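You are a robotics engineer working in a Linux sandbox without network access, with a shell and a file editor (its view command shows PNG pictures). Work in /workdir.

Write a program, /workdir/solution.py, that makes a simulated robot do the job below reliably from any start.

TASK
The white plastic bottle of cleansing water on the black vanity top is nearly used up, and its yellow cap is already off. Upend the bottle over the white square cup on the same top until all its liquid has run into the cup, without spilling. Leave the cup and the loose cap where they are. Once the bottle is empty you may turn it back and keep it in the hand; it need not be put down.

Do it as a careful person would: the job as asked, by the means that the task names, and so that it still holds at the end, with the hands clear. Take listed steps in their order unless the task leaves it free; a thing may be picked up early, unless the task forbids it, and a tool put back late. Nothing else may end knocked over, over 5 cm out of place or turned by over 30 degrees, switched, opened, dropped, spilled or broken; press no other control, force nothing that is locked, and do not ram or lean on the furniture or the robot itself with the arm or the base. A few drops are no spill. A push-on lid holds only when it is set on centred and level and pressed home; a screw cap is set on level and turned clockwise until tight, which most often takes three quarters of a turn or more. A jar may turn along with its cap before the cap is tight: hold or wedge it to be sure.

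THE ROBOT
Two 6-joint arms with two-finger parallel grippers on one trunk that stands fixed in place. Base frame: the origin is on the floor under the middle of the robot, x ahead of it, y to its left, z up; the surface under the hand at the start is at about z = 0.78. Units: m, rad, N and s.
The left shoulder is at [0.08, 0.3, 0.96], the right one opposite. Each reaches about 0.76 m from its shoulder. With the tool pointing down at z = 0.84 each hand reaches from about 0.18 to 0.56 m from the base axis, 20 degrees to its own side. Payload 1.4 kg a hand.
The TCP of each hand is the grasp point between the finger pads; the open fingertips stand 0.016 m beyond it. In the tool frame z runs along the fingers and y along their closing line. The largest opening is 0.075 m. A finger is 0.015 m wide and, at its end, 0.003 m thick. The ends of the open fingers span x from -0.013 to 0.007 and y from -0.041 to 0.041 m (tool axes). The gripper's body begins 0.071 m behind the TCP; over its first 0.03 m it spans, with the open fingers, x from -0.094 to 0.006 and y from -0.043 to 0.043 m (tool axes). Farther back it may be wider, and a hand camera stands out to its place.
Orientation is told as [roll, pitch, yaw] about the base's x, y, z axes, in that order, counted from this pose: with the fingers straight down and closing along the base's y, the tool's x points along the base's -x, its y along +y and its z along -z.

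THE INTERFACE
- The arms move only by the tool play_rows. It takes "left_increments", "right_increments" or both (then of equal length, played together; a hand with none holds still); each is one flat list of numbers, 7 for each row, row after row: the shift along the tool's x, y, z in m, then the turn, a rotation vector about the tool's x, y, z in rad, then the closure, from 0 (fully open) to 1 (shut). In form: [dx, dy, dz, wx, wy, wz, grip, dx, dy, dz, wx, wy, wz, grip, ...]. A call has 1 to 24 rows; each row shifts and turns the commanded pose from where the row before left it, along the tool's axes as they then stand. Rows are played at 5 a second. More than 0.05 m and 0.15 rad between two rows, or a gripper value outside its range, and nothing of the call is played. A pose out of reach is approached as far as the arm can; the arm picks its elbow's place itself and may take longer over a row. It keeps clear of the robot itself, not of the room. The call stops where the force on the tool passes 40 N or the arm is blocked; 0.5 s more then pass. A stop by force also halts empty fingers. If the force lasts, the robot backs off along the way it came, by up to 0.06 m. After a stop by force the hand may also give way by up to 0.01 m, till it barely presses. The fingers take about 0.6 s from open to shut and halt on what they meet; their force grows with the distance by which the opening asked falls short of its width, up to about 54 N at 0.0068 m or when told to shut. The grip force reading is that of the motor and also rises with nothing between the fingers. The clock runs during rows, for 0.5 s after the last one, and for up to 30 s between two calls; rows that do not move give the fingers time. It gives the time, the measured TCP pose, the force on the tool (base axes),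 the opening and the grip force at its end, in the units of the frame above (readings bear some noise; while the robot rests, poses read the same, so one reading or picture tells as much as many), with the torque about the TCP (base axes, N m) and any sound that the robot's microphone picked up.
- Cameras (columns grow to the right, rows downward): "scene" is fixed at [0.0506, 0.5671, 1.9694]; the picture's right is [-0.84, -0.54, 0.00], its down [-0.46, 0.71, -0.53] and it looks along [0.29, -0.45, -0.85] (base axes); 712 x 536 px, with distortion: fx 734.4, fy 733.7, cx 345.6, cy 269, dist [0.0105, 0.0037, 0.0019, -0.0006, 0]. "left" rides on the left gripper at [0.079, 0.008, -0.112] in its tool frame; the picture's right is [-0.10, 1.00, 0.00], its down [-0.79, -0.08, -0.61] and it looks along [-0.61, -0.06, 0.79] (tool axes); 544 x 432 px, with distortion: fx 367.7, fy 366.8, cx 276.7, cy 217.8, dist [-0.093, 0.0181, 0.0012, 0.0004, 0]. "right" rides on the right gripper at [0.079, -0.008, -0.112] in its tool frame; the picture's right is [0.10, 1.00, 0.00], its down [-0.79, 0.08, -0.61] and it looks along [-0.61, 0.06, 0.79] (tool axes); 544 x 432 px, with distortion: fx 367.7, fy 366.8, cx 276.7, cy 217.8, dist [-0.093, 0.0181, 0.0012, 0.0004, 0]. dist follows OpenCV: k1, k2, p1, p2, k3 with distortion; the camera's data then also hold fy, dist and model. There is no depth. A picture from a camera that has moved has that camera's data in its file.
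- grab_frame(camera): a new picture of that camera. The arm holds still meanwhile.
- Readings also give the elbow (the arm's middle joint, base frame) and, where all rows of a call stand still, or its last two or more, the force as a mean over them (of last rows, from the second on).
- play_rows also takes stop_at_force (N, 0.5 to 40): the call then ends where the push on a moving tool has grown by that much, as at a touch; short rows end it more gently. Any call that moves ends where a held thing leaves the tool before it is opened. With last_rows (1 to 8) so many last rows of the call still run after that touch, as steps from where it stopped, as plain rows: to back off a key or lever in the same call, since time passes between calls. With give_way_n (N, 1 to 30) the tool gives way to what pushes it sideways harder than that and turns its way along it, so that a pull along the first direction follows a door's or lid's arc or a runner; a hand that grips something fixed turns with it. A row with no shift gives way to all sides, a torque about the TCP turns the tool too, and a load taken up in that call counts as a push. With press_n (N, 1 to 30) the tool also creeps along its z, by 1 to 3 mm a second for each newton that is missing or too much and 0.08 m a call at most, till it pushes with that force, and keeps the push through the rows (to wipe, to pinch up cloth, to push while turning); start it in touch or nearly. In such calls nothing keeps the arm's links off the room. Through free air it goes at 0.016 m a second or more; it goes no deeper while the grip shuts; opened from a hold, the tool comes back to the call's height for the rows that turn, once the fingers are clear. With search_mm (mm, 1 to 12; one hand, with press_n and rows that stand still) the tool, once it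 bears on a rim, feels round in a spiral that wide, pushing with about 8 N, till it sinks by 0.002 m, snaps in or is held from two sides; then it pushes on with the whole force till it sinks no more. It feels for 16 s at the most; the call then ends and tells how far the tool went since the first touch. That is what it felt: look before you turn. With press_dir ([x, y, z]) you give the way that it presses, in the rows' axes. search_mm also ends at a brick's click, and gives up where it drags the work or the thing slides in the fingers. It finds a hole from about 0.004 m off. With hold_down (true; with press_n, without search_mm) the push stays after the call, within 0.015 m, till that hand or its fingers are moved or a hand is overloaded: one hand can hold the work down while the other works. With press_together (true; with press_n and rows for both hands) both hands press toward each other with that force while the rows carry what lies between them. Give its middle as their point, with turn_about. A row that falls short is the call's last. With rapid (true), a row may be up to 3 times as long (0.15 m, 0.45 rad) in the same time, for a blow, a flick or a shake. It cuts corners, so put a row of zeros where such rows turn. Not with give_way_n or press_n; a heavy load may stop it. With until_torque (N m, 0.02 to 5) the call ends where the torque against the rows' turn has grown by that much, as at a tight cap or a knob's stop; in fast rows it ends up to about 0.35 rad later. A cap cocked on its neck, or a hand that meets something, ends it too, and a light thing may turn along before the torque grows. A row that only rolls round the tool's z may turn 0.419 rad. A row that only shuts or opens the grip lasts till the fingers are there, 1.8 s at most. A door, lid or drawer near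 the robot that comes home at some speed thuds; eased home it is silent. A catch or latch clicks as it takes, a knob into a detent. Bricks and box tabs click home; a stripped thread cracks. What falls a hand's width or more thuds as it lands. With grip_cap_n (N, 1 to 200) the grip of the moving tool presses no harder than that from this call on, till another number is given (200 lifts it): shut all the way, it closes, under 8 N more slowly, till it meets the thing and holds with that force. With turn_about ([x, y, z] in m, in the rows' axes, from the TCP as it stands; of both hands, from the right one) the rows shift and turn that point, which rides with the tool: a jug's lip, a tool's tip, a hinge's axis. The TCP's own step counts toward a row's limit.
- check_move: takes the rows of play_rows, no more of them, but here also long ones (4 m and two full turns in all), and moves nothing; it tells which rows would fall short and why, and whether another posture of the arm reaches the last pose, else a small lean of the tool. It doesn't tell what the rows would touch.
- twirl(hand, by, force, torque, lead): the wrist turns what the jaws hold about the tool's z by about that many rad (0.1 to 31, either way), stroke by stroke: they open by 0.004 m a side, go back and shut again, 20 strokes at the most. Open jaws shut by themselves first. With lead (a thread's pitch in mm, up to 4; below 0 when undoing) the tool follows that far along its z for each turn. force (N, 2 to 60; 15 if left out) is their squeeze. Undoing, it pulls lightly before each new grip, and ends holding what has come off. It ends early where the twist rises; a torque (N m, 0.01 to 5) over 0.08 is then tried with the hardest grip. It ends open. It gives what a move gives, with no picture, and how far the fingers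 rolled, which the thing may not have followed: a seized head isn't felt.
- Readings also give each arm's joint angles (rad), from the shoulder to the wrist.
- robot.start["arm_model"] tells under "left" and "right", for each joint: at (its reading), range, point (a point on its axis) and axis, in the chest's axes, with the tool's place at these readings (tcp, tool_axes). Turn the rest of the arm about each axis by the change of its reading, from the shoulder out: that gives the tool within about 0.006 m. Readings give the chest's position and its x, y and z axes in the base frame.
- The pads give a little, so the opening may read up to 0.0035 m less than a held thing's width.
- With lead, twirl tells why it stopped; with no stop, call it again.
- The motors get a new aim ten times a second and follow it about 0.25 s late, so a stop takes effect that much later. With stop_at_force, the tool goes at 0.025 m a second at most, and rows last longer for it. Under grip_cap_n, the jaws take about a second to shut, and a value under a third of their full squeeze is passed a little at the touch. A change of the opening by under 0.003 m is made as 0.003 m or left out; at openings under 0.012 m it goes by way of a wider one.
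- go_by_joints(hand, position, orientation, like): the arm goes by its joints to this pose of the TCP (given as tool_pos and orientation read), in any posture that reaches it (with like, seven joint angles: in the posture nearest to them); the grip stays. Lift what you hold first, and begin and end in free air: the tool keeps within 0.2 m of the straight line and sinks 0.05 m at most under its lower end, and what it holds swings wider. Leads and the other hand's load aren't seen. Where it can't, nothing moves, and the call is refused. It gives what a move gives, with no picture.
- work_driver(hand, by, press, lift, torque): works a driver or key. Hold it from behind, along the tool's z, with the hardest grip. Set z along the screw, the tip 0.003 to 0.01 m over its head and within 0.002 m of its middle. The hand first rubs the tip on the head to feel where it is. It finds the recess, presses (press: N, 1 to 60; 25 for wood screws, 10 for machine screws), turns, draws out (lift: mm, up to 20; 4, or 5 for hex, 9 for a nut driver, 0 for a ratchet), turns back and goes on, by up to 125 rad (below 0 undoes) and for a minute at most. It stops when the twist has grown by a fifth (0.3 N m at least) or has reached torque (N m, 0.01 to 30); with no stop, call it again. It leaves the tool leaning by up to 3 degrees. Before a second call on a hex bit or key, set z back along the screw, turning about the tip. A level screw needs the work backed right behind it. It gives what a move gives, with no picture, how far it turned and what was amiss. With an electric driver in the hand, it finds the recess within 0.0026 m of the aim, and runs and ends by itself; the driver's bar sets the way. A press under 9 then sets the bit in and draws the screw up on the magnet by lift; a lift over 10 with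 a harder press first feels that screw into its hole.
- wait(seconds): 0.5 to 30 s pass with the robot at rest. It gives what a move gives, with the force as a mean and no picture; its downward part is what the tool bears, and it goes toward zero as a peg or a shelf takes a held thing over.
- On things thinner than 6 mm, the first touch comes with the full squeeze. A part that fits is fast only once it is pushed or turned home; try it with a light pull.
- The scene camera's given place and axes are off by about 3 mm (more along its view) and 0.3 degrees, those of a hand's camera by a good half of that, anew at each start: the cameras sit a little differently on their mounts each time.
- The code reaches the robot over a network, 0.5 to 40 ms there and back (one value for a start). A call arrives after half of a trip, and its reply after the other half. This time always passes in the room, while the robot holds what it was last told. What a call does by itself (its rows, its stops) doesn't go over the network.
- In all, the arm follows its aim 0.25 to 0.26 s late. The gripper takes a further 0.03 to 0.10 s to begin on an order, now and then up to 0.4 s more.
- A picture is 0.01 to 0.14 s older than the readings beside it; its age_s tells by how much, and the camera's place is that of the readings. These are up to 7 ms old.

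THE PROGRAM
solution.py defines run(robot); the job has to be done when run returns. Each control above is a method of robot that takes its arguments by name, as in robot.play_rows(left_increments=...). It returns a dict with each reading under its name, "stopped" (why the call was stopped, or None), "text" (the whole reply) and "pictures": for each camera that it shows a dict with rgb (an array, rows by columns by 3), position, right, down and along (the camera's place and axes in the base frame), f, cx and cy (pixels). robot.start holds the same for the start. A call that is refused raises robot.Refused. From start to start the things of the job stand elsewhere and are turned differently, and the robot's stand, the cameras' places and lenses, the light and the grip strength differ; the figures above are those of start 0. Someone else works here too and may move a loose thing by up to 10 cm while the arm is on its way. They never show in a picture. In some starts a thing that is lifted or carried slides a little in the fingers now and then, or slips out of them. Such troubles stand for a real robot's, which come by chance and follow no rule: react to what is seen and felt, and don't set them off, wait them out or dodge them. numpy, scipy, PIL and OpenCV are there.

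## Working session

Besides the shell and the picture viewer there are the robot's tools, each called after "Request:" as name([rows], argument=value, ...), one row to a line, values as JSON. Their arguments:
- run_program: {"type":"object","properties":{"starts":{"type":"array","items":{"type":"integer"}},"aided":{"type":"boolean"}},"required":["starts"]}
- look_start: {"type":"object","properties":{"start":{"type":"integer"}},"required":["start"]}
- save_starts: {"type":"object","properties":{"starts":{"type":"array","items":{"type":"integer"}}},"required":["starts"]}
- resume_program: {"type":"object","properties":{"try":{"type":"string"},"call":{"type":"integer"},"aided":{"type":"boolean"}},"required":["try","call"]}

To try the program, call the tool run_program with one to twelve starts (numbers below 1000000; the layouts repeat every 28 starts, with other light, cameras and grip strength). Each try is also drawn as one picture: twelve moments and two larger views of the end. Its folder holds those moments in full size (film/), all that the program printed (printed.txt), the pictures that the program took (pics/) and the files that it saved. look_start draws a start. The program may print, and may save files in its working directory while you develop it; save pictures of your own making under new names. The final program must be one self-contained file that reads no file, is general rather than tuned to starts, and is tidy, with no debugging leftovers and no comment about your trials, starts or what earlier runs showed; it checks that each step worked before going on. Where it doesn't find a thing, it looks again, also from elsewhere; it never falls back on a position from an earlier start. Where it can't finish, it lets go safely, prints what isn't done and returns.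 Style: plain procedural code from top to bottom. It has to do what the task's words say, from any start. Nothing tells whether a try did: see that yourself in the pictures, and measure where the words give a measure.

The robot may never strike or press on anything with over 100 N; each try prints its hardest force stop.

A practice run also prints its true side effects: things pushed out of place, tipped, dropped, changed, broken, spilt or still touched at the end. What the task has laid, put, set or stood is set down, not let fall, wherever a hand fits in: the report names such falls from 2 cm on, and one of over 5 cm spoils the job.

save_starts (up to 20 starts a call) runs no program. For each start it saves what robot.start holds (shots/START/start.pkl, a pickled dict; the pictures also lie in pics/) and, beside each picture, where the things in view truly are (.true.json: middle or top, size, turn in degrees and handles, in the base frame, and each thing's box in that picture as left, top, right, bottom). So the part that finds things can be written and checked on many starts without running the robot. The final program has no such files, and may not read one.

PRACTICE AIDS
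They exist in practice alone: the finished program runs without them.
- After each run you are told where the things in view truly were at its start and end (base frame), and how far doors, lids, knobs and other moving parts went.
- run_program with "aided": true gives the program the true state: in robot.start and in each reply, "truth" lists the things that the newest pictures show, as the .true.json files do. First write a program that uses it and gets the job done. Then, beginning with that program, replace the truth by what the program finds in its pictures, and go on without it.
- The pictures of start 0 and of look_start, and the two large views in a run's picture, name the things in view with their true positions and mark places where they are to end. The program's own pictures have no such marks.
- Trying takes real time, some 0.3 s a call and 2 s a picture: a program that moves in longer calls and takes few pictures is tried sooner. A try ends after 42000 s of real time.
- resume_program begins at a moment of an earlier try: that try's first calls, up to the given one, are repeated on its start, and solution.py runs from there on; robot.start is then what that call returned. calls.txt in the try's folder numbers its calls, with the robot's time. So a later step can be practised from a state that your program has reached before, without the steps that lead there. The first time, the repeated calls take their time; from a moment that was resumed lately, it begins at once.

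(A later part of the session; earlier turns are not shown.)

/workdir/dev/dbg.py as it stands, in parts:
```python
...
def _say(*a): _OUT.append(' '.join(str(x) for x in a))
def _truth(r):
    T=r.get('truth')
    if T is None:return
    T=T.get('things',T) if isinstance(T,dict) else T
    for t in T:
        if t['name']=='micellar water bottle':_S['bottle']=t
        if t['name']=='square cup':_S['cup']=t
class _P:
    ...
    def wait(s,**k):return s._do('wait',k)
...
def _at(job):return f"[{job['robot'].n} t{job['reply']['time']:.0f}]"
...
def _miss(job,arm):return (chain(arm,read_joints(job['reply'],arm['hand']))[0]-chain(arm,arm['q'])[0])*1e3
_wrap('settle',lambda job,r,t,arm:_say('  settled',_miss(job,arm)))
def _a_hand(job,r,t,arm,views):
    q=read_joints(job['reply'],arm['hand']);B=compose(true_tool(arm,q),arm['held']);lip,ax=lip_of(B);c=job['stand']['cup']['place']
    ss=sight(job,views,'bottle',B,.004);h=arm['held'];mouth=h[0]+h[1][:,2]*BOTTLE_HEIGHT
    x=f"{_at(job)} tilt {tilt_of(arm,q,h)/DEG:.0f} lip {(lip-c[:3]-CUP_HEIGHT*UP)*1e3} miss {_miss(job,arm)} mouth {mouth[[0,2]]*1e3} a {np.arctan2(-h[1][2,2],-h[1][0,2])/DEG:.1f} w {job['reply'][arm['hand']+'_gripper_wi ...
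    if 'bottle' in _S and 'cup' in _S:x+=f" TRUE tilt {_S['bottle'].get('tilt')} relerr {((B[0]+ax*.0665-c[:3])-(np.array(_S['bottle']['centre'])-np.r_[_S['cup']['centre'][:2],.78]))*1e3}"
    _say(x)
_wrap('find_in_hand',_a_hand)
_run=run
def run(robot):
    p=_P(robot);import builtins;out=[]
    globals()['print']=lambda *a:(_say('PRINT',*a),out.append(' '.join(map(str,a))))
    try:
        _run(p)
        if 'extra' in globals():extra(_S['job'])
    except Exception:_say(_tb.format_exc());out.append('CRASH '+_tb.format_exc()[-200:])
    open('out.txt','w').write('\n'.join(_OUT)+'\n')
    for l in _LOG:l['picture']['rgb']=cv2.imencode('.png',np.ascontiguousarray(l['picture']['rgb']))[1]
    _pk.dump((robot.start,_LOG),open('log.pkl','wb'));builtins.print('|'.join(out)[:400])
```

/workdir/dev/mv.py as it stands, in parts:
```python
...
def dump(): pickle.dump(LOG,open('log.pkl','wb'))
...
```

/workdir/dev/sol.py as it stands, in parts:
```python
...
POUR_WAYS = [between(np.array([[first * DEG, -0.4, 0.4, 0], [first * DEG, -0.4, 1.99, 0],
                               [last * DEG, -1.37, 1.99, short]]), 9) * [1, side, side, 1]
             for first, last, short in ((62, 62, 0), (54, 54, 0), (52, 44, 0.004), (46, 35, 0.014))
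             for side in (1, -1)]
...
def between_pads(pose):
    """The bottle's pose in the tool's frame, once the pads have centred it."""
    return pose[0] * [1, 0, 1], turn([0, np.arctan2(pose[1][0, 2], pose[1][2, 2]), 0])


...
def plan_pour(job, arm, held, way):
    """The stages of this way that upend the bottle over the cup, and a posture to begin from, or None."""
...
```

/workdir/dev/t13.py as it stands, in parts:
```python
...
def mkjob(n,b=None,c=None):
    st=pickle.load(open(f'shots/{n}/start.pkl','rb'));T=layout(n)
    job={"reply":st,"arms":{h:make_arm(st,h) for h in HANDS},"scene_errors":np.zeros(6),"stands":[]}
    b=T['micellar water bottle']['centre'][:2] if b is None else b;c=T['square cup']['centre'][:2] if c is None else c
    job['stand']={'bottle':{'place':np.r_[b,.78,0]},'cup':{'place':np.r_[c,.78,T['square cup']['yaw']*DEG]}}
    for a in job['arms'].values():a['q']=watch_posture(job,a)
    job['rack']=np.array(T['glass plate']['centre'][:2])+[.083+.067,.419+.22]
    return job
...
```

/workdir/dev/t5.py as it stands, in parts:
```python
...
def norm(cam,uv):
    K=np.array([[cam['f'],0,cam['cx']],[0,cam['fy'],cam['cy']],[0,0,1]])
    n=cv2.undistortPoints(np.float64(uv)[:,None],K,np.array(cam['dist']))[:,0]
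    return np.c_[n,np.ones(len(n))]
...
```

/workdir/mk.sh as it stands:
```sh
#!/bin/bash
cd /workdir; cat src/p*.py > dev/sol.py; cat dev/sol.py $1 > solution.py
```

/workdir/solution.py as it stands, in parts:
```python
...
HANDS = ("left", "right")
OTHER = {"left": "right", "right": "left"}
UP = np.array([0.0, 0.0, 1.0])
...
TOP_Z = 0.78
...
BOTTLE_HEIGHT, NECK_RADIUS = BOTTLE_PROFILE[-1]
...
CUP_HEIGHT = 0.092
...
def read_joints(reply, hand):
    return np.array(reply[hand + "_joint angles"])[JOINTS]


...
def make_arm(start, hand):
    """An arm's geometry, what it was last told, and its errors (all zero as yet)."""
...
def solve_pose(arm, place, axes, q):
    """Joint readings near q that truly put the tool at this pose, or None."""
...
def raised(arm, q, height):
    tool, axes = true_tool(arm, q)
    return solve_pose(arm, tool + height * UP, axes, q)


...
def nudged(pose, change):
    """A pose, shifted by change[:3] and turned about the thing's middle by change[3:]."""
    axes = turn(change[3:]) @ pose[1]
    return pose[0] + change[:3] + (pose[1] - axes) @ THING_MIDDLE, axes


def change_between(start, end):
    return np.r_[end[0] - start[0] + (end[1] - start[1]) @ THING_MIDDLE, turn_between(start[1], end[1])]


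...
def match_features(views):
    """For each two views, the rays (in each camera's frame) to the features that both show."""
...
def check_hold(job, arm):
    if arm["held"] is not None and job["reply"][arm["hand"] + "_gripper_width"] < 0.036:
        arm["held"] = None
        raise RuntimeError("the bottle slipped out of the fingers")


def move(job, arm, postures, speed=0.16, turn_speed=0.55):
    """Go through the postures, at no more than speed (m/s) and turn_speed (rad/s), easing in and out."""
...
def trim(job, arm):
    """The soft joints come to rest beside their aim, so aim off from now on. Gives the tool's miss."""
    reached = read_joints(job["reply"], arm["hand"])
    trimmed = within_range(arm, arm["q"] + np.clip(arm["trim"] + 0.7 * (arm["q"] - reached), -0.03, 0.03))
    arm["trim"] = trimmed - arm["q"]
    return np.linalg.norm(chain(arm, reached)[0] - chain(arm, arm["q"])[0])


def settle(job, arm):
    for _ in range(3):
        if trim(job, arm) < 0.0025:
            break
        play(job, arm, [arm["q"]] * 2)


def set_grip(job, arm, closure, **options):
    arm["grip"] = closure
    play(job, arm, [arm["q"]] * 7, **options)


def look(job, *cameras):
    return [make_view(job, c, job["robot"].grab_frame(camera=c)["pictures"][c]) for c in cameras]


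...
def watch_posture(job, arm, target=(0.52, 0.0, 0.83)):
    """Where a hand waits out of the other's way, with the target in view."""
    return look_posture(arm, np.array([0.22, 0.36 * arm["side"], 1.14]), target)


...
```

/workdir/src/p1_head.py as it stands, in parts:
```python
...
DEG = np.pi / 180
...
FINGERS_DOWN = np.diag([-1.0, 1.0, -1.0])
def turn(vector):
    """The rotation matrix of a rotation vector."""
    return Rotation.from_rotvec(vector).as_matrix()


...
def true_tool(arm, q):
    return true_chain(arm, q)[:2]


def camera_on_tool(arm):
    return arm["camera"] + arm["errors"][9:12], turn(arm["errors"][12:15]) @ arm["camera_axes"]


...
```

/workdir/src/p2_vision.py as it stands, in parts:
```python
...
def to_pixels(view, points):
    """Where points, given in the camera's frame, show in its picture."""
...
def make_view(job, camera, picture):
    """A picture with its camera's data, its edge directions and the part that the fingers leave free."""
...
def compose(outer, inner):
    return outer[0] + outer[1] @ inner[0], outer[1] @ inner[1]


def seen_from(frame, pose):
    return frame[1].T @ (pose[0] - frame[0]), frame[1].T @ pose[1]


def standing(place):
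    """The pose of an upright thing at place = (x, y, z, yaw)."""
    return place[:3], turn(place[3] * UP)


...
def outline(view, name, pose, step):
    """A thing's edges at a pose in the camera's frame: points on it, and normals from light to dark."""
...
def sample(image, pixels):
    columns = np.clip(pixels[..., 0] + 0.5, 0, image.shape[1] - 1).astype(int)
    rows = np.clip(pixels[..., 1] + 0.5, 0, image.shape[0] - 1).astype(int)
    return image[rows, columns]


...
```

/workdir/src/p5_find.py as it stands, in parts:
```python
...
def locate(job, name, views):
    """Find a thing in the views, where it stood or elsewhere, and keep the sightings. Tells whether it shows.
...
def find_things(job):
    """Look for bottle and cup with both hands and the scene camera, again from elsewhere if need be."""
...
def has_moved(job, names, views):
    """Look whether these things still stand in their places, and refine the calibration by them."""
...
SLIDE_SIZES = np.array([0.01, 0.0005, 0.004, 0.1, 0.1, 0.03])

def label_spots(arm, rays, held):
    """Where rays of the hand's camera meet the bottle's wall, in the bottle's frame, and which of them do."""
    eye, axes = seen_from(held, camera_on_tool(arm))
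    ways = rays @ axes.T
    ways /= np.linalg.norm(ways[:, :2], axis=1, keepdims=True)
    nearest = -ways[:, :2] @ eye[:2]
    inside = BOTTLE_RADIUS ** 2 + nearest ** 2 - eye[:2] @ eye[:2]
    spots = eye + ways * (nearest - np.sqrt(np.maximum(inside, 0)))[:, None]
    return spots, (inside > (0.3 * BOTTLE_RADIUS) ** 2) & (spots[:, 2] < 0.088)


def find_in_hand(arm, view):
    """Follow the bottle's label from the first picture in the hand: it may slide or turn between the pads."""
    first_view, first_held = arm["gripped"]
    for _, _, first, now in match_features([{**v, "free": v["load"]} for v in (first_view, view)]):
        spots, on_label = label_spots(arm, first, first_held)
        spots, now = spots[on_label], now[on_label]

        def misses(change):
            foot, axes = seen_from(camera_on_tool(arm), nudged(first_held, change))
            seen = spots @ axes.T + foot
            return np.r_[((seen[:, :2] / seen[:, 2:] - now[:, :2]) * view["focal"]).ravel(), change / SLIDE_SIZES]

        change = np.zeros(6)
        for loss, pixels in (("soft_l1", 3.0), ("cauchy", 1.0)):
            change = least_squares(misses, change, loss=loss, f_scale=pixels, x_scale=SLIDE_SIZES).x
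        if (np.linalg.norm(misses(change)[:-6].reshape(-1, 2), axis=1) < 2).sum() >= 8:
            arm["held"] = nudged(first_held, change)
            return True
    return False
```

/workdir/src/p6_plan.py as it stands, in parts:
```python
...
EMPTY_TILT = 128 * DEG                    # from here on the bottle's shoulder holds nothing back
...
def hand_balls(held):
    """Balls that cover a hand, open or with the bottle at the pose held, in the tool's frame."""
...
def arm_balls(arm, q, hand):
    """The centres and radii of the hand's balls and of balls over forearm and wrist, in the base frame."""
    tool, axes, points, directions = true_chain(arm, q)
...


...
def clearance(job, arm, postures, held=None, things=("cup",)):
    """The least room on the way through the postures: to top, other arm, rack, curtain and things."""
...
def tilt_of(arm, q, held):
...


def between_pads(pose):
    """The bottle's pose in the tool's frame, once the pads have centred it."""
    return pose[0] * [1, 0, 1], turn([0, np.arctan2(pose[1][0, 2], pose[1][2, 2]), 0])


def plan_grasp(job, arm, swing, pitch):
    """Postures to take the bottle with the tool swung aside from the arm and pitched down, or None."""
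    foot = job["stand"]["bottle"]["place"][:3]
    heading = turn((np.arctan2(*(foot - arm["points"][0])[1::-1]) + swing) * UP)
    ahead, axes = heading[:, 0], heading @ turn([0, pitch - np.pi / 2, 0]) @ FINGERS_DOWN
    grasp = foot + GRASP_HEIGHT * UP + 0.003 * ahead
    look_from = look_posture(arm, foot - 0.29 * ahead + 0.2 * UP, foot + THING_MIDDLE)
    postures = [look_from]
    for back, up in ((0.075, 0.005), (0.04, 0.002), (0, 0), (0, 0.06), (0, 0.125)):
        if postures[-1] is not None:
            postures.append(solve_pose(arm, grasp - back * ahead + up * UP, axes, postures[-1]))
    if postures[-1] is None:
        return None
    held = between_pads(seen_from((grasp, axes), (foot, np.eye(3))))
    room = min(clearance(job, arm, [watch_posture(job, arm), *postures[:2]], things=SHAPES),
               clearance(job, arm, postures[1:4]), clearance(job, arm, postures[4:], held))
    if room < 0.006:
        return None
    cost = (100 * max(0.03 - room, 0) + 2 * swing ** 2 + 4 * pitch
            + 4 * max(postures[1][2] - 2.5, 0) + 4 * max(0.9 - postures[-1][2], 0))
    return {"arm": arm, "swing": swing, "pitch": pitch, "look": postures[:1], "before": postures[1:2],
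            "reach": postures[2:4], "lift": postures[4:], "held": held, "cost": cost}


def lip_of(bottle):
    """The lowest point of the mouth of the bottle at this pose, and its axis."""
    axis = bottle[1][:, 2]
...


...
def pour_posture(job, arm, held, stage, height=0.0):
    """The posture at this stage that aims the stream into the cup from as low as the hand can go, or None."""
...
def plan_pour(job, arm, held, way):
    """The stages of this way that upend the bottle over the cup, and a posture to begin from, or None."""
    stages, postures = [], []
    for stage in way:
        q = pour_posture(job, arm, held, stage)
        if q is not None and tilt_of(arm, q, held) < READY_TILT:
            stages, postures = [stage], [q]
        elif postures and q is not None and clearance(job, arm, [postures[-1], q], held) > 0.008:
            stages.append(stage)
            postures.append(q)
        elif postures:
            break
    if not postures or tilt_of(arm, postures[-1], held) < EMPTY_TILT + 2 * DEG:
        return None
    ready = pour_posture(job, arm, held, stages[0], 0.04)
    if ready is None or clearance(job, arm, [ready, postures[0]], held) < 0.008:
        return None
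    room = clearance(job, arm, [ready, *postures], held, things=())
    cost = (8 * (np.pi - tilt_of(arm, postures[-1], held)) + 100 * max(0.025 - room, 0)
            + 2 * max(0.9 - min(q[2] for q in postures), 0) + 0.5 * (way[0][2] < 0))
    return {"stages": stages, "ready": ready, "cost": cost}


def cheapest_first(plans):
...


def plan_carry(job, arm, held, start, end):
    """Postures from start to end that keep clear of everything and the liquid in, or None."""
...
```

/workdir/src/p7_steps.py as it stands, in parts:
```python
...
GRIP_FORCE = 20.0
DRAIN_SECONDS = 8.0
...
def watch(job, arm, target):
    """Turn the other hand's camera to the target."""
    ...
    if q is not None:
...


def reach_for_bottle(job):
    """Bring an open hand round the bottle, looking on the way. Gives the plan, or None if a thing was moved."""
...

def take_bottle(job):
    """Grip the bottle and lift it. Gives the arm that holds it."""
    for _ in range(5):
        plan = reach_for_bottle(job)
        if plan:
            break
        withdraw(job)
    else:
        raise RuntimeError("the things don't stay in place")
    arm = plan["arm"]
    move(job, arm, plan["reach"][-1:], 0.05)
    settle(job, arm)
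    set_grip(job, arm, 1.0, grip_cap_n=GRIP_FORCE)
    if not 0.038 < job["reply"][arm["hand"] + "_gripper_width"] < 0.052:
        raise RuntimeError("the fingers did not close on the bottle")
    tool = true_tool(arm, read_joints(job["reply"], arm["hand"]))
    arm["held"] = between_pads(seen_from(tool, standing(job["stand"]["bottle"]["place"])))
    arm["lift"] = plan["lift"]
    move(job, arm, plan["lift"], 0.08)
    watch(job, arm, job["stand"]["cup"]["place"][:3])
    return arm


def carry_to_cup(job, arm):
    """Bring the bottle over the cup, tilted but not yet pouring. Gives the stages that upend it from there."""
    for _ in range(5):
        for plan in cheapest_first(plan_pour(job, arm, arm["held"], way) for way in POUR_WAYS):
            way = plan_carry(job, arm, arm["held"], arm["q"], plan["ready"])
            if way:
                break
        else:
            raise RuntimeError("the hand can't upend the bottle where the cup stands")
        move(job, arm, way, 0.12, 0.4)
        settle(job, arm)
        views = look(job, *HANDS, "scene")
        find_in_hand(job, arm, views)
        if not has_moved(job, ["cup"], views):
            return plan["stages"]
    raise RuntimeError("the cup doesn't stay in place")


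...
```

```bash
cd /workdir/dev; cat t13.py; cat mock.py | head -40
```

```text
import sys,pickle,time,json;sys.path.insert(0,'dev')
from sol import *
np.set_printoptions(precision=2,suppress=True,linewidth=170)
def layout(n):
    import glob
    T={}
    for f in glob.glob(f'shots/{n}/pics/*.true.json'):
        j=json.load(open(f));j=j.get('things',j) if isinstance(j,dict) else j
        for t in j:T[t['name']]=t
    return T
def mkjob(n,b=None,c=None):
    st=pickle.load(open(f'shots/{n}/start.pkl','rb'));T=layout(n)
    job={"reply":st,"arms":{h:make_arm(st,h) for h in HANDS},"scene_errors":np.zeros(6),"stands":[]}
    b=T['micellar water bottle']['centre'][:2] if b is None else b;c=T['square cup']['centre'][:2] if c is None else c
    job['stand']={'bottle':{'place':np.r_[b,.78,0]},'cup':{'place':np.r_[c,.78,T['square cup']['yaw']*DEG]}}
    for a in job['arms'].values():a['q']=watch_posture(job,a)
    job['rack']=np.array(T['glass plate']['centre'][:2])+[.083+.067,.419+.22]
    return job
if __name__=='__main__':
  for n in range(int(sys.argv[1]),int(sys.argv[2])):
    job=mkjob(n);t=time.time();out=''
    for h,arm in job['arms'].items():
        G=sorted(filter(None,[plan_grasp(job,arm,s*DEG,20*DEG) for s in range(-45,46,15)]),key=lambda p:p['cost'])
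        held=between_pads(seen_from((np.array([0,0,.078]),turn([0,20*DEG-np.pi/2,0])@FINGERS_DOWN),(np.zeros(3),np.eye(3))))
        P=cheapest_first([plan_pour(job,arm,held,w) for w in POUR_WAYS])
        out+=f" | {h[0]} G{len(G)} "+(f"{G[0]['swing']/DEG:.0f}:{G[0]['cost']:.1f}" if G else '')+' P '+' '.join(f"{np.sign(p['stages'][0][2])*p['stages'][0][0]/DEG:.0f}:{p['cost']:.1f}t{tilt_of(arm,pour_posture(job,arm,held,p['stages'][-1]),held)/DEG:.0f}" for p in P[:2])+f" ({len(P)})"
        if G and P: out+=' C%s'%(plan_carry(job,arm,held,G[0]['lift'][-1],P[0]['ready']) is not None)
    print(n,job['stand']['bottle']['place'][:2],job['stand']['cup']['place'][:2],out,round(time.time()-t,1))
import pickle,numpy as np,sys
sys.path.insert(0,'/workdir/dev')
import kin
from scipy.spatial.transform import Rotation as Rot
class Mock:
    class Refused(Exception):pass
    def __init__(s,n):
        s.start=pickle.load(open(f'/workdir/shots/{n}/start.pkl','rb'));s.r=dict(s.start);s.t=0;s.A={};s.q={};s.cmd={};s.path=[]
        for h in('left','right'):
            s.A[h]=kin.make_arm(s.start,h);s.q[h]=kin.q6(s.start,h);s.cmd[h]=(np.array(s.start[h+'_tool_pos']),kin.rpy2R(s.start[h+'_orientation']))
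    def play_rows(s,**k):
        for h in('left','right'):
            if h+'_increments' not in k:continue
            rows=np.array(k[h+'_increments']).reshape(-1,7);assert 1<=len(rows)<=24
            for r in rows:
                assert np.linalg.norm(r[:3])<=.05 and np.linalg.norm(r[3:6])<=.15,r
                p,R=s.cmd[h];s.cmd[h]=(p+R@r[:3],R@kin.rotv(r[3:6]));s.q[h],e=kin.ik(s.A[h],*s.cmd[h],s.q[h],margin=0.0)
                if e>2e-3:print('MOCK short',e,s.q[h])
                s.path.append((h,s.q[h]))
            s.t+=len(rows)/5+.5
            p,R=kin.fk(s.A[h],s.q[h]);s.r={**s.r,h+'_tool_pos':p,h+'_orientation':kin.R2rpy(R),h+'_joint angles':kin.q7(s.q[h]),h+'_gripper_width':.075*(1-rows[-1,6]),'time':s.t,'stopped':None}
        return s.r
    def wait(s,seconds):s.t+=seconds;s.r={**s.r,'time':s.t};return s.r
    def grab_frame(s,camera):return {'pictures':s.start['pictures'],'stopped':None}
if __name__=='__main__':
    import runpy,os;os.chdir('/tmp')
    m=Mock(int(sys.argv[1]));runpy.run_path('/workdir/solution.py')['run'](m);print('time',m.t)
    for h,q in m.path[:12]:print(h,kin.fk(m.A[h],q)[0].round(3))
```

```bash
cd /workdir; cat > dev/t22.py <<'E'
import sys;sys.path.insert(0,'dev')
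from t13 import *
held=between_pads(seen_from((np.array([0,0,.078]),turn([0,20*DEG-np.pi/2,0])@FINGERS_DOWN),(np.zeros(3),np.eye(3))))
shifts=[(0,0,0),(-.04,0,0),(-.07,0,0),(-.04,0,.03),(0,0,.04),(0,.04,0),(0,-.04,0),(-.04,.03,0),(-.04,-.03,0),(-.1,0,0)]
print(shifts)
for n in (0,3,7):
  job=mkjob(n)
  for h,arm in job['arms'].items():
    arm['held']=held;job['reply']={**job['reply'],h+'_gripper_width':.0455}
    v=make_view(job,h,job['reply']['pictures'][h])
    for w in POUR_WAYS[:2]+POUR_WAYS[-2:]:
        P=plan_pour(job,arm,held,w)
        if not P:continue
        tool,axes=true_tool(arm,P['ready']);o=[]
        for s in shifts:
            sd=np.sign(w[0][2])
            cam=compose((tool+np.array(s)*[1,sd,1],axes),camera_on_tool(arm));pose=seen_from(cam,standing(job['stand']['cup']['place']))
            p,_=outline(v,'cup',pose,3.);o.append(sample(v['free'],to_pixels(v,p@pose[1].T+pose[0])).mean())
        print(n,h,round(w[0][0]/DEG),sd,np.array(o))
E
python dev/t22.py
```

```text
[(0, 0, 0), (-0.04, 0, 0), (-0.07, 0, 0), (-0.04, 0, 0.03), (0, 0, 0.04), (0, 0.04, 0), (0, -0.04, 0), (-0.04, 0.03, 0), (-0.04, -0.03, 0), (-0.1, 0, 0)]
0 left 62 1.0 [0.51 0.26 0.21 0.44 0.81 0.32 0.57 0.2  0.28 0.06]
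0 left 62 -1.0 [0.4  0.16 0.08 0.28 0.57 0.46 0.24 0.17 0.14 0.  ]
0 left 46 1.0 [0.62 0.5  0.32 0.71 0.82 0.59 0.35 0.48 0.41 0.28]
0 left 46 -1.0 [0.61 0.42 0.26 0.57 0.96 0.9  0.35 0.47 0.3  0.18]
0 right 62 1.0 [0.54 0.29 0.22 0.52 0.82 0.57 0.31 0.44 0.24 0.15]
0 right 62 -1.0 [0.43 0.19 0.11 0.33 0.63 0.24 0.56 0.15 0.26 0.04]
0 right 46 1.0 [0.63 0.52 0.32 0.68 0.84 0.38 0.57 0.4  0.42 0.29]
0 right 46 -1.0 [0.62 0.44 0.28 0.64 0.93 0.36 0.83 0.32 0.54 0.21]
3 left 46 1.0 [0.61 0.49 0.32 0.7  0.83 0.6  0.36 0.48 0.42 0.28]
3 left 46 -1.0 [0.61 0.42 0.24 0.57 0.96 0.77 0.41 0.44 0.3  0.17]
7 left 46 1.0 [0.58 0.43 0.3  0.68 0.82 0.6  0.34 0.43 0.4  0.24]
```

```bash
cd /workdir; python - <<'E'
p='src/p5_find.py';s=open(p).read()
s=s.replace('''            arm["held"] = nudged(first_held, change)
''','''            arm["held"] = between_pads(nudged(first_held, change))
''')
s=s.replace('''def label_spots''','''def between_pads(pose):
    """The bottle's pose in the tool's frame, once the pads have centred it."""
    return pose[0] * [1, 0, 1], turn([0, np.arctan2(pose[1][0, 2], pose[1][2, 2]), 0])


def label_spots''')
open(p,'w').write(s)
p='src/p6_plan.py';s=open(p).read()
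i=s.index('def between_pads');j=s.index('def plan_grasp');s=s[:i]+s[j:]
old=s[s.index('    ready = pour_posture(job, arm, held, stages[0], 0.04)'):s.index('    room = clearance(job, arm, [ready, *postures]')]
s=s.replace(old,'''    above = (pour_posture(job, arm, held, stages[0], height) for height in (0.08, 0.06, 0.04))
    ready = next((q for q in above if q is not None and clearance(job, arm, [q, postures[0]], held) > 0.008), None)
    if ready is None:
        return None
''')
open(p,'w').write(s)
p='src/p7_steps.py';s=open(p).read()
i=s.index('def take_bottle')
s=s[:i]+'''def take_bottle(job):
    """Grip the bottle and lift it. Gives the arm that holds it."""
    for _ in range(5):
        plan = reach_for_bottle(job)
        if plan:
            break
        withdraw(job)
    else:
        raise RuntimeError("the things don't stay in place")
    arm = plan["arm"]
    move(job, arm, plan["reach"][-1:], 0.05)
    settle(job, arm)
    set_grip(job, arm, 1.0, grip_cap_n=GRIP_FORCE)
    if not 0.038 < job["reply"][arm["hand"] + "_gripper_width"] < 0.052:
        raise RuntimeError("the fingers did not close on the bottle")
    tool = true_tool(arm, read_joints(job["reply"], arm["hand"]))
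    arm["held"] = between_pads(seen_from(tool, standing(job["stand"]["bottle"]["place"])))
    arm["gripped"] = look(job, arm["hand"])[0], arm["held"]
    arm["stood"], arm["lifted"] = compose(tool, arm["held"]), plan["lift"][-1]
    move(job, arm, plan["lift"], 0.08)
    watch(job, arm, job["stand"]["cup"]["place"][:3])
    return arm


def carry_to_cup(job, arm):
    """Bring the bottle over the cup, tilted but not yet pouring. Gives the stages that upend it from there."""
    stages = None
    for _ in range(6):
        views = look(job, arm["hand"], OTHER[arm["hand"]], "scene")
        slid = has_slid(arm, views[0])
        if not has_moved(job, ["cup"], views) and not slid and stages:
            return stages
        for plan in cheapest_first(plan_pour(job, arm, arm["held"], way) for way in POUR_WAYS):
            way = plan_carry(job, arm, arm["held"], arm["q"], plan["ready"])
            if way:
                break
        else:
            raise RuntimeError("the hand can't upend the bottle where the cup stands")
        move(job, arm, way, 0.12, 0.4)
        settle(job, arm)
        stages = plan["stages"]
    raise RuntimeError("the cup or the bottle doesn't stay in place")


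def cup_was_moved(job, views):
    """A quick look while the hand hides much of the cup: does the cup show somewhere else?"""
    known = job["stand"]["cup"]
    count = len(known["sightings"])
    locate(job, "cup", views)
    del known["sightings"][count:]
    return np.linalg.norm(job["stand"]["cup"]["place"][:2] - known["place"][:2]) > 0.012


def pour(job, arm, stages):
    """Upend the bottle stage by stage, let it drain and turn it back. Notes whether it was emptied."""
    passed = [arm["q"]]
    try:
        for stage in stages:
            q = pour_posture(job, arm, arm["held"], stage)
            if q is None or clearance(job, arm, [q], arm["held"]) < 0.004:
                break
            move(job, arm, [q], 0.04, 0.09)
            passed.append(q)
            trim(job, arm)
            views = look(job, arm["hand"], OTHER[arm["hand"]])
            has_slid(arm, views[0])
            if cup_was_moved(job, views):
                return
        job["reply"] = job["robot"].wait(seconds=DRAIN_SECONDS)
        check_hold(job, arm)
        has_slid(arm, look(job, arm["hand"])[0])
        job["emptied"] = tilt_of(arm, read_joints(job["reply"], arm["hand"]), arm["held"]) > EMPTY_TILT
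    finally:
        if arm["held"]:
            move(job, arm, passed[::-1], 0.1, 0.4)


def empty_bottle(job):
    """The whole job, from the first look until the empty bottle is held upright, away from the cup."""
    find_things(job)
    arm = take_bottle(job)
    for _ in range(3):
        pour(job, arm, carry_to_cup(job, arm))
        if job["emptied"]:
            way = plan_carry(job, arm, arm["held"], arm["q"], arm["lifted"])
            if way:
                move(job, arm, way[:-1], 0.12, 0.4)
            return
    raise RuntimeError("the bottle could not be upended far enough")


def put_down(job, arm):
    """Stand the bottle where it stood, or as near there as the cup allows, and let go."""
    has_slid(arm, look(job, arm["hand"])[0])
    tool, axes = compose(arm["stood"], seen_from(arm["held"], (np.zeros(3), np.eye(3))))
    for shift in sorted(itertools.product((0, -0.03, 0.03), (0, -0.03, 0.03), [0]), key=np.linalg.norm):
        down = [solve_pose(arm, tool + shift + height * UP, axes, arm["lifted"]) for height in (0.125, 0.06, 0.026)]
        if any(q is None for q in down) or clearance(job, arm, down, arm["held"]) < 0.012:
            continue
        way = plan_carry(job, arm, arm["held"], arm["q"], down[0])
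        if way:
            move(job, arm, way + down[1:], 0.1, 0.4)
            settle(job, arm)
            move(job, arm, [raised(arm, arm["q"], -0.028)], 0.02)
            arm["held"] = None
            set_grip(job, arm, 0.0)
            return
    raise RuntimeError("there is no free place to stand the bottle")


def withdraw(job):
    """Open the hands, raise them over the things and bring them back to where they wait."""
    for arm in job["arms"].values():
        if arm["held"]:
            put_down(job, arm)
        if np.abs(arm["q"] - watch_posture(job, arm))[:3].max() > 0.3:
            set_grip(job, arm, 0.0)
            centres, radii = arm_balls(arm, arm["q"], hand_balls(None))
            q = raised(arm, arm["q"], max(TOP_Z + BOTTLE_HEIGHT + 0.025 - (centres[:, 2] - radii).min(), 0))
            move(job, arm, [arm["q"] - [0, 0.25, 0, 0, 0, 0] if q is None else q], 0.1)
            arm["trim"] = np.zeros(6)
            move(job, arm, [watch_posture(job, arm)])


def run(robot):
    job = {"robot": robot, "reply": robot.start, "arms": {hand: make_arm(robot.start, hand) for hand in HANDS},
           "scene_errors": np.zeros(6), "stands": [], "pairs": [], "emptied": False}
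    for _ in range(4):
        try:
            empty_bottle(job)
            print("Done: the bottle was upended over the cup and has drained.")
            return
        except (RuntimeError, robot.Refused) as trouble:
            print("Trouble:", trouble)
        try:
            withdraw(job)
        except (RuntimeError, robot.Refused) as trouble:
            print("Trouble while drawing back:", trouble)
            break
        if job["emptied"]:
            break
    print("The bottle is empty, but it did not stay in the hand." if job["emptied"]
          else "Not done: the bottle has not been emptied into the cup.")
'''
open(p,'w').write(s)
p='src/p5_find.py';s=open(p).read()
i=s.index('def find_in_hand')
s=s[:i]+'''def has_slid(arm, view):
    """Follow the held bottle by its label, from its first picture in the hand. Tells whether it has just slid."""
    (first_view, first_held), before = arm["gripped"], arm["held"]
    for _, _, first, now in match_features([{**v, "free": v["load"]} for v in (first_view, view)]):
        spots, on_label = label_spots(arm, first, first_held)
        spots, now = spots[on_label], now[on_label]

        def misses(change):
            foot, axes = seen_from(camera_on_tool(arm), nudged(first_held, change))
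            seen = spots @ axes.T + foot
            return np.r_[((seen[:, :2] / seen[:, 2:] - now[:, :2]) * view["focal"]).ravel(), change / SLIDE_SIZES]

        change = np.zeros(6)
        for loss, pixels in (("soft_l1", 3.0), ("cauchy", 1.0)):
            change = least_squares(misses, change, loss=loss, f_scale=pixels, x_scale=SLIDE_SIZES).x
        if (np.linalg.norm(misses(change)[:-6].reshape(-1, 2), axis=1) < 2).sum() >= 8:
            arm["held"] = between_pads(nudged(first_held, change))
    return np.linalg.norm(change_between(before, arm["held"]) * [1, 1, 1, 0.1, 0.1, 0.1]) > 0.004
'''
open(p,'w').write(s)
p='dev/dbg.py';s=open(p).read()
i=s.index('def _a_hand');j=s.index('_run=run')
s=s[:i]+'''def _a_hand(arm,view,r):
    job=_S['job'];q=read_joints(job['reply'],arm['hand']);B=compose(true_tool(arm,q),arm['held']);lip,ax=lip_of(B);c=job['stand']['cup']['place']
    h=arm['held'];d=change_between(arm['gripped'][1],h)
    x=f"{_at(job)} H tilt {tilt_of(arm,q,h)/DEG:.0f} lip {(lip-c[:3]-CUP_HEIGHT*UP)*1e3} miss {np.linalg.norm(_miss(job,arm)):.1f} slid {d[[0,2]]*1e3} {d[4]/DEG:.1f} w {job['reply'][arm['hand']+'_gripper_width']*1e3:.1f} {'SLID' if r else ''}"
    if 'bottle' in _S and 'cup' in _S:x+=f" TRUE {_S['bottle'].get('tilt')} rel {((B[0]+ax*.066-c[:3])-(np.array(_S['bottle']['centre'])-np.r_[_S['cup']['centre'][:2],.78]))*1e3}"
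    _say(x)
_hs=has_slid
def has_slid(arm,view):
    r=_hs(arm,view);_a_hand(arm,view,r);return r
'''+s[j:]
s=s.replace("""        if t['name']=='micellar water bottle':_S['bottle']=t
        if t['name']=='square cup':_S['cup']=t""","""        k={'micellar water bottle':'bottle','square cup':'cup'}.get(t['name'])
        if k:
            held=any(a['held'] for a in _S['job']['arms'].values()) if 'job' in _S else False
            if k in _S and not(held and k=='bottle') and np.linalg.norm(np.subtract(t['centre'],_S[k]['centre']))>.004:_say('!!TRUE MOVE',k,'call',len(_LOG),np.array(_S[k]['centre'])*1e3,np.array(t['centre'])*1e3,t.get('tilt'))
            _S[k]=t""")
open(p,'w').write(s)
E
./mk.sh dev/dbg.py; python -c "import ast;ast.parse(open('solution.py').read())"
cat > sm.py <<'E'
import sys,re,glob,numpy as np
for d in sorted(glob.glob(f'/workdir/runs/{int(sys.argv[1]):03d}_*'),key=lambda d:int(d.split('start')[-1])):
    try:T=open(d+'/out.txt').read().replace('array','')
    except Exception:print(d,'no out');continue
    T=re.sub(' +',' ',T);L=T.split('\n');o=[]
    rel=[];lips=[];last=''
    for l in L:
        if 'GRASP' in l or 'POUR' in l or l.startswith('!!') or 'Trouble' in l or 'SLID' in l or 'Error' in l or 'Not done' in l:o.append(l[:150])
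        m=re.search(r'H tilt (\d+) lip \[(.*?)\].*slid (\[.*?\] \S+)(?:.*TRUE (\S+) rel \[(.*?)\])?',l)
        if m:
            last=f"end tilt {m[1]}/{m[4]} slid {m[3]}"
            if int(m[1])>85:
                lips.append([float(x) for x in m[2].split()])
                if m[5]:rel.append([float(x) for x in m[5].split()])
    np.set_printoptions(precision=0,suppress=True)
    print(d.split('_')[-1],' ; '.join(o),'|',last,*( ['rel',np.min(rel,0),np.max(rel,0)] if rel else []))
E
```

```text
(no output)
```

Request:
run_program(starts=[7], aided=true)

```text
start 7: the program ran to its end; ended at 143 s after 103 calls; force stops 0; side effects: none; picture: runs/013_start7/film.png
truly, at the start (base frame, m): micellar water bottle middle [0.505, -0.025, 0.846], turned 9.0 degrees; square cup middle [0.654, 0.077, 0.826], turned 132.0 degrees; wide vanity drawer middle [0.522, -0.307, 0.682], slid to 0.024 (shut 0.0, open 0.281); blush palette lid middle [0.454, -0.225, 0.662], turned to -0.0 degrees (shut 0.0, open 130.0); contour palette lid middle [0.463, -0.375, 0.662], turned to -0.0 degrees (shut 0.0, open 130.0); glass plate middle [0.607, -0.459, 0.782], turned -88.0 degrees; top vanity drawer middle [0.542, 0.032, 0.653], slid to 0.0 (shut 0.0, open 0.281); lid middle [0.69, -0.04, 0.789], turned -90.0 degrees; foundation cap middle [0.792, 0.158, 0.911], turned -90.0 degrees; foundation bottle middle [0.792, 0.158, 0.862], turned -90.0 degrees; wedge perfume bottle middle [0.817, -0.232, 0.822], turned -90.0 degrees; cuticle oil cap middle [0.816, -0.191, 0.864], turned -90.0 degrees; cuticle oil bottle middle [0.816, -0.191, 0.834], turned -90.0 degrees; mirror power key middle [0.797, -0.456, 0.789], slid to -0.0 (shut 0.0, open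 0.002); concealer tube cap middle [0.796, 0.106, 0.913], turned -90.0 degrees; serum cap middle [0.79, -0.089, 0.906], turned -90.0 degrees
truly, at the end (base frame, m): micellar water bottle middle [0.507, -0.024, 0.959], turned 9.0 degrees; square cup middle [0.654, 0.077, 0.826], turned 132.0 degrees; lid middle [0.69, -0.04, 0.789], turned -90.0 degrees; serum cap middle [0.79, -0.089, 0.906], turned -90.0 degrees; night cream cap middle [0.794, -0.039, 0.891], turned -90.0 degrees; blush stick cap middle [0.796, 0.027, 0.897], turned -90.0 degrees; eye pencil middle [0.798, 0.056, 1.026], turned -90.0 degrees; night cream jar middle [0.794, -0.039, 0.852], turned -90.0 degrees; brow pencil middle [0.816, 0.005, 1.021], turned -90.0 degrees; serum bottle middle [0.79, -0.089, 0.857], turned -90.0 degrees; blush stick middle [0.796, 0.027, 0.856], turned -90.0 degrees; trinket box middle [0.825, -0.067, 0.996], turned -90.0 degrees; brow pencil cap middle [0.816, -0.025, 1.063], turned -90.0 degrees; concealer tube cap middle [0.796, 0.106, 0.913], turned -90.0 degrees; pencil tub middle [0.825, 0.029, 1.007], turned -90.0 degrees; concealer tube middle [0.796, 0.076, 0.866], turned -90.0 degrees
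truly, parts that move: wide vanity drawer slides from 0 (shut) to 281 (open) mm: 24 at the start, 24 to 24 on the way, 24 at the end; blush palette lid turns from 0 (shut) to 130 (open) degrees: -0 at the start, -0 to -0 on the way, -0 at the end; contour palette lid turns from 0 (shut) to 130 (open) degrees: -0 at the start, -0 to -0 on the way, -0 at the end; top vanity drawer slides from 0 (shut) to 281 (open) mm: 0 at the start, 0 to 0 on the way, 0 at the end; mirror power key slides from 0 (shut) to 2 (open) mm: -0 at the start, -0 to -0 on the way, -0 at the end; mirror colour key slides from 0 (shut) to 2 (open) mm: -0 at the start, -0 to -0 on the way, -0 at the end; end vanity drawer slides from 0 (shut) to 281 (open) mm: 0 at the start, 0 to 0 on the way, 0 at the end; trinket box lid turns from 0 (shut) to 95 (open) degrees: -0 at the start, -0 to -0 on the way, -0 at the end
Done: the bottle was upended over the cup and has drained.
```

```bash
cd /workdir; python sm.py 13; sed 's/array//g; s/  */ /g' runs/013_start7/out.txt | grep -v "adjust" | tail -42 | cut -c1-150
```

```text
start7 [21 t26] GRASP left 0 20 8.7 ; [50 t70] POUR [ 46. -22.9 53.3 0. ] [ 35. -78.5 114. 0.8] 16 | end tilt 139/139 slid [0. 0.] 0.0 rel [-1.  0. -1.] [1. 4. 2.]
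[36 t53] locate bottle #0 l0.53/3.0 r0.58/0.7 0.1s
 settled [-0.5 0.4 -1.3]
[44 t62] H tilt 2 lip [-143.2 -111.5 140. ] miss 17.9 slid [0. 0.] 0.0 w 44.8 TRUE 3 rel [ 0.6 -0.5 0.5]
[44 t62] locate cup #1 r0.49/1.2 s0.82/0.5 0.0s
 settled [ 0.5 -0.4 -1.8]
[50 t70] H tilt 65 lip [-11.4 -12.7 132.6] miss 1.9 slid [0. 0.] 0.0 w 44.8 TRUE 65 rel [5.8 0.7 3.1]
[50 t70] locate cup #1 l0.84/5.7 r0.81/1.2 s0.78/0.6 0.0s
[50 t70] POUR [ 46. -22.9 53.3 0. ] [ 35. -78.5 114. 0.8] 16
[53 t74] H tilt 66 lip [-13.8 -11. 45.1] miss 9.1 slid [0. 0.] 0.0 w 44.8 TRUE 66 rel [-0.9 1.5 1.2]
[53 t74] locate cup #1 r0.53/0.8 0.3s
[56 t78] H tilt 72 lip [-10.6 -12.7 50.1] miss 4.5 slid [0. 0.] 0.0 w 44.8 TRUE 72 rel [-1. 1.1 0.3]
[56 t78] locate cup NOT FOUND
[59 t82] H tilt 79 lip [ -7.9 -14.7 49. ] miss 8.8 slid [0. 0.] 0.0 w 44.8 TRUE 79 rel [-1.2 0.5 -1.3]
[59 t82] locate cup NOT FOUND
[62 t86] H tilt 86 lip [ -6. -13.4 38.1] miss 1.4 slid [0. 0.] 0.0 w 44.8 TRUE 85 rel [-0.5 0.7 -0. ]
[62 t86] locate cup #1 r0.56/0.6 0.3s
[65 t89] H tilt 92 lip [ -3.9 -14.3 35.7] miss 2.6 slid [0. 0.] 0.0 w 44.8 TRUE 92 rel [-0.2 1.4 0.1]
[65 t89] locate cup #1 r0.65/0.6 0.3s
[68 t93] H tilt 98 lip [ -2.2 -14.1 30.1] miss 1.1 slid [0. 0.] 0.0 w 44.8 TRUE 97 rel [-0.3 1.6 -0.8]
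[68 t93] locate cup #1 r0.68/0.5 0.3s
[71 t96] H tilt 103 lip [ 0.7 -12.8 31.4] miss 2.3 slid [0. 0.] 0.0 w 44.8 TRUE 103 rel [0.7 0.2 0.6]
[71 t96] locate cup #1 r0.75/0.5 0.3s
[74 t99] H tilt 108 lip [ -2.6 -12.2 23.5] miss 9.3 slid [0. 0.] 0.0 w 44.8 TRUE 107 rel [-0.4 1.9 1.1]
[74 t99] locate cup #1 r0.65/0.6 0.3s
[77 t102] H tilt 112 lip [ -5.2 -13.2 28. ] miss 8.1 slid [0. 0.] 0.0 w 44.8 TRUE 112 rel [0.2 0.7 0.9]
[77 t102] locate cup #1 r0.74/1.4 0.3s
[80 t105] H tilt 117 lip [ -7.6 -12.2 39.6] miss 1.0 slid [0. 0.] 0.0 w 44.8 TRUE 117 rel [-0.9 1. 1.6]
[80 t105] locate cup #1 r0.78/0.8 0.3s
[83 t108] H tilt 121 lip [ -7.2 -12.3 53.4] miss 8.8 slid [0. 0.] 0.0 w 44.8 TRUE 121 rel [-0.5 1.4 0.7]
[83 t108] locate cup #1 r0.80/0.8 0.3s
[86 t111] H tilt 126 lip [-11.3 -11.8 56.4] miss 6.1 slid [0. 0.] 0.0 w 44.8 TRUE 125 rel [-0.8 2.7 -0.1]
[86 t111] locate cup #1 r0.79/0.7 0.3s
[89 t113] H tilt 130 lip [-13.1 -12.7 55.2] miss 1.5 slid [0. 0.] 0.0 w 44.8 TRUE 130 rel [-0.6 3. 0.7]
[89 t113] locate cup #1 r0.80/0.7 0.3s
[92 t116] H tilt 133 lip [-19. -11. 60.9] miss 1.7 slid [0. 0.] 0.0 w 44.8 TRUE 133 rel [-0.4 3.9 0.6]
[92 t116] locate cup #1 r0.80/0.8 0.3s
[95 t119] H tilt 137 lip [-20.1 -11.2 66.1] miss 0.9 slid [0. 0.] 0.0 w 44.8 TRUE 136 rel [-0.9 3.5 -0.3]
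[95 t119] locate cup #1 r0.80/0.7 0.3s
[98 t122] H tilt 139 lip [-22.4 -9.3 74.1] miss 3.8 slid [0. 0.] 0.0 w 44.8 TRUE 139 rel [1. 3.7 1.1]
[98 t122] locate cup #1 r0.80/0.7 0.3s
[100 t131] H tilt 139 lip [-22.4 -9.3 74.1] miss 3.8 slid [0. 0.] 0.0 w 44.8 TRUE 139 rel [1. 3.7 1.1]
PRINT Done: the bottle was upended over the cup and has drained.
```

View /workdir/runs/013_start7/film.png

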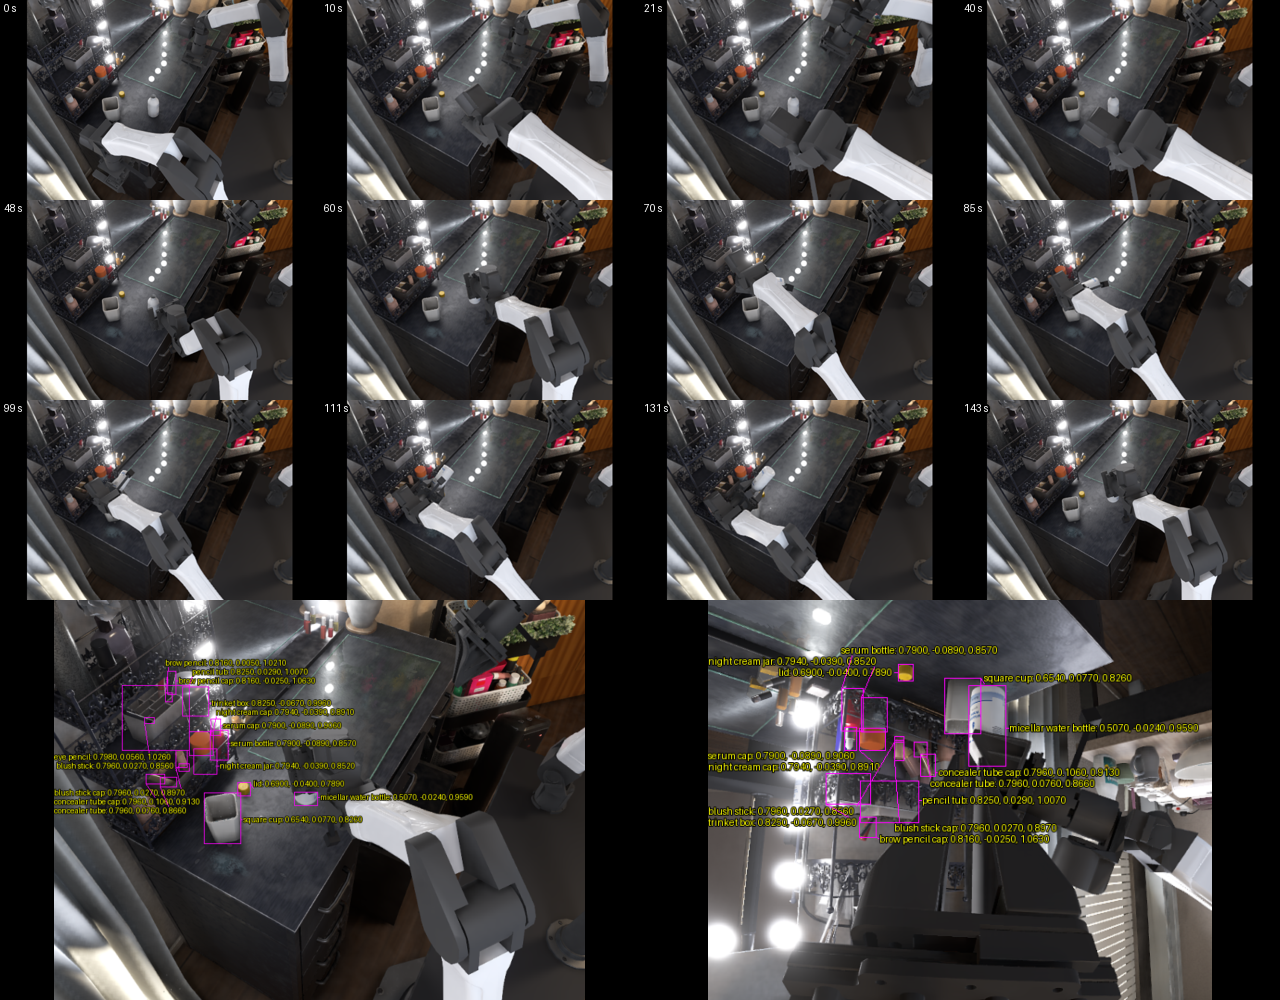

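```bash
cd /workdir; python - <<'E'
p='dev/dbg.py';s=open(p).read()
s=s.replace("_run=run\n","""_PL=[]
_play=play
def play(job,arm,postures,**o):
    q0=arm['q'].copy();tr=arm['trim'].copy()
    try:_play(job,arm,postures,**o)
    finally:_PL.append(dict(hand=arm['hand'],q0=q0,path=np.array(postures),trim=tr,reached=read_joints(job['reply'],arm['hand']),held=arm['held'] is not None,n=job['robot'].n,t=job['reply']['time'],force=job['reply'][arm['hand']+'_wrist_force'],w=job['reply'][arm['hand']+'_gripper_width']))
_run=run
""")
s=s.replace("    for l in _LOG:l[","    _pk.dump(_PL,open('plays.pkl','wb'))\n    for l in _LOG:l[")
open(p,'w').write(s)
E
./mk.sh dev/dbg.py
```

```text
(no output)
```

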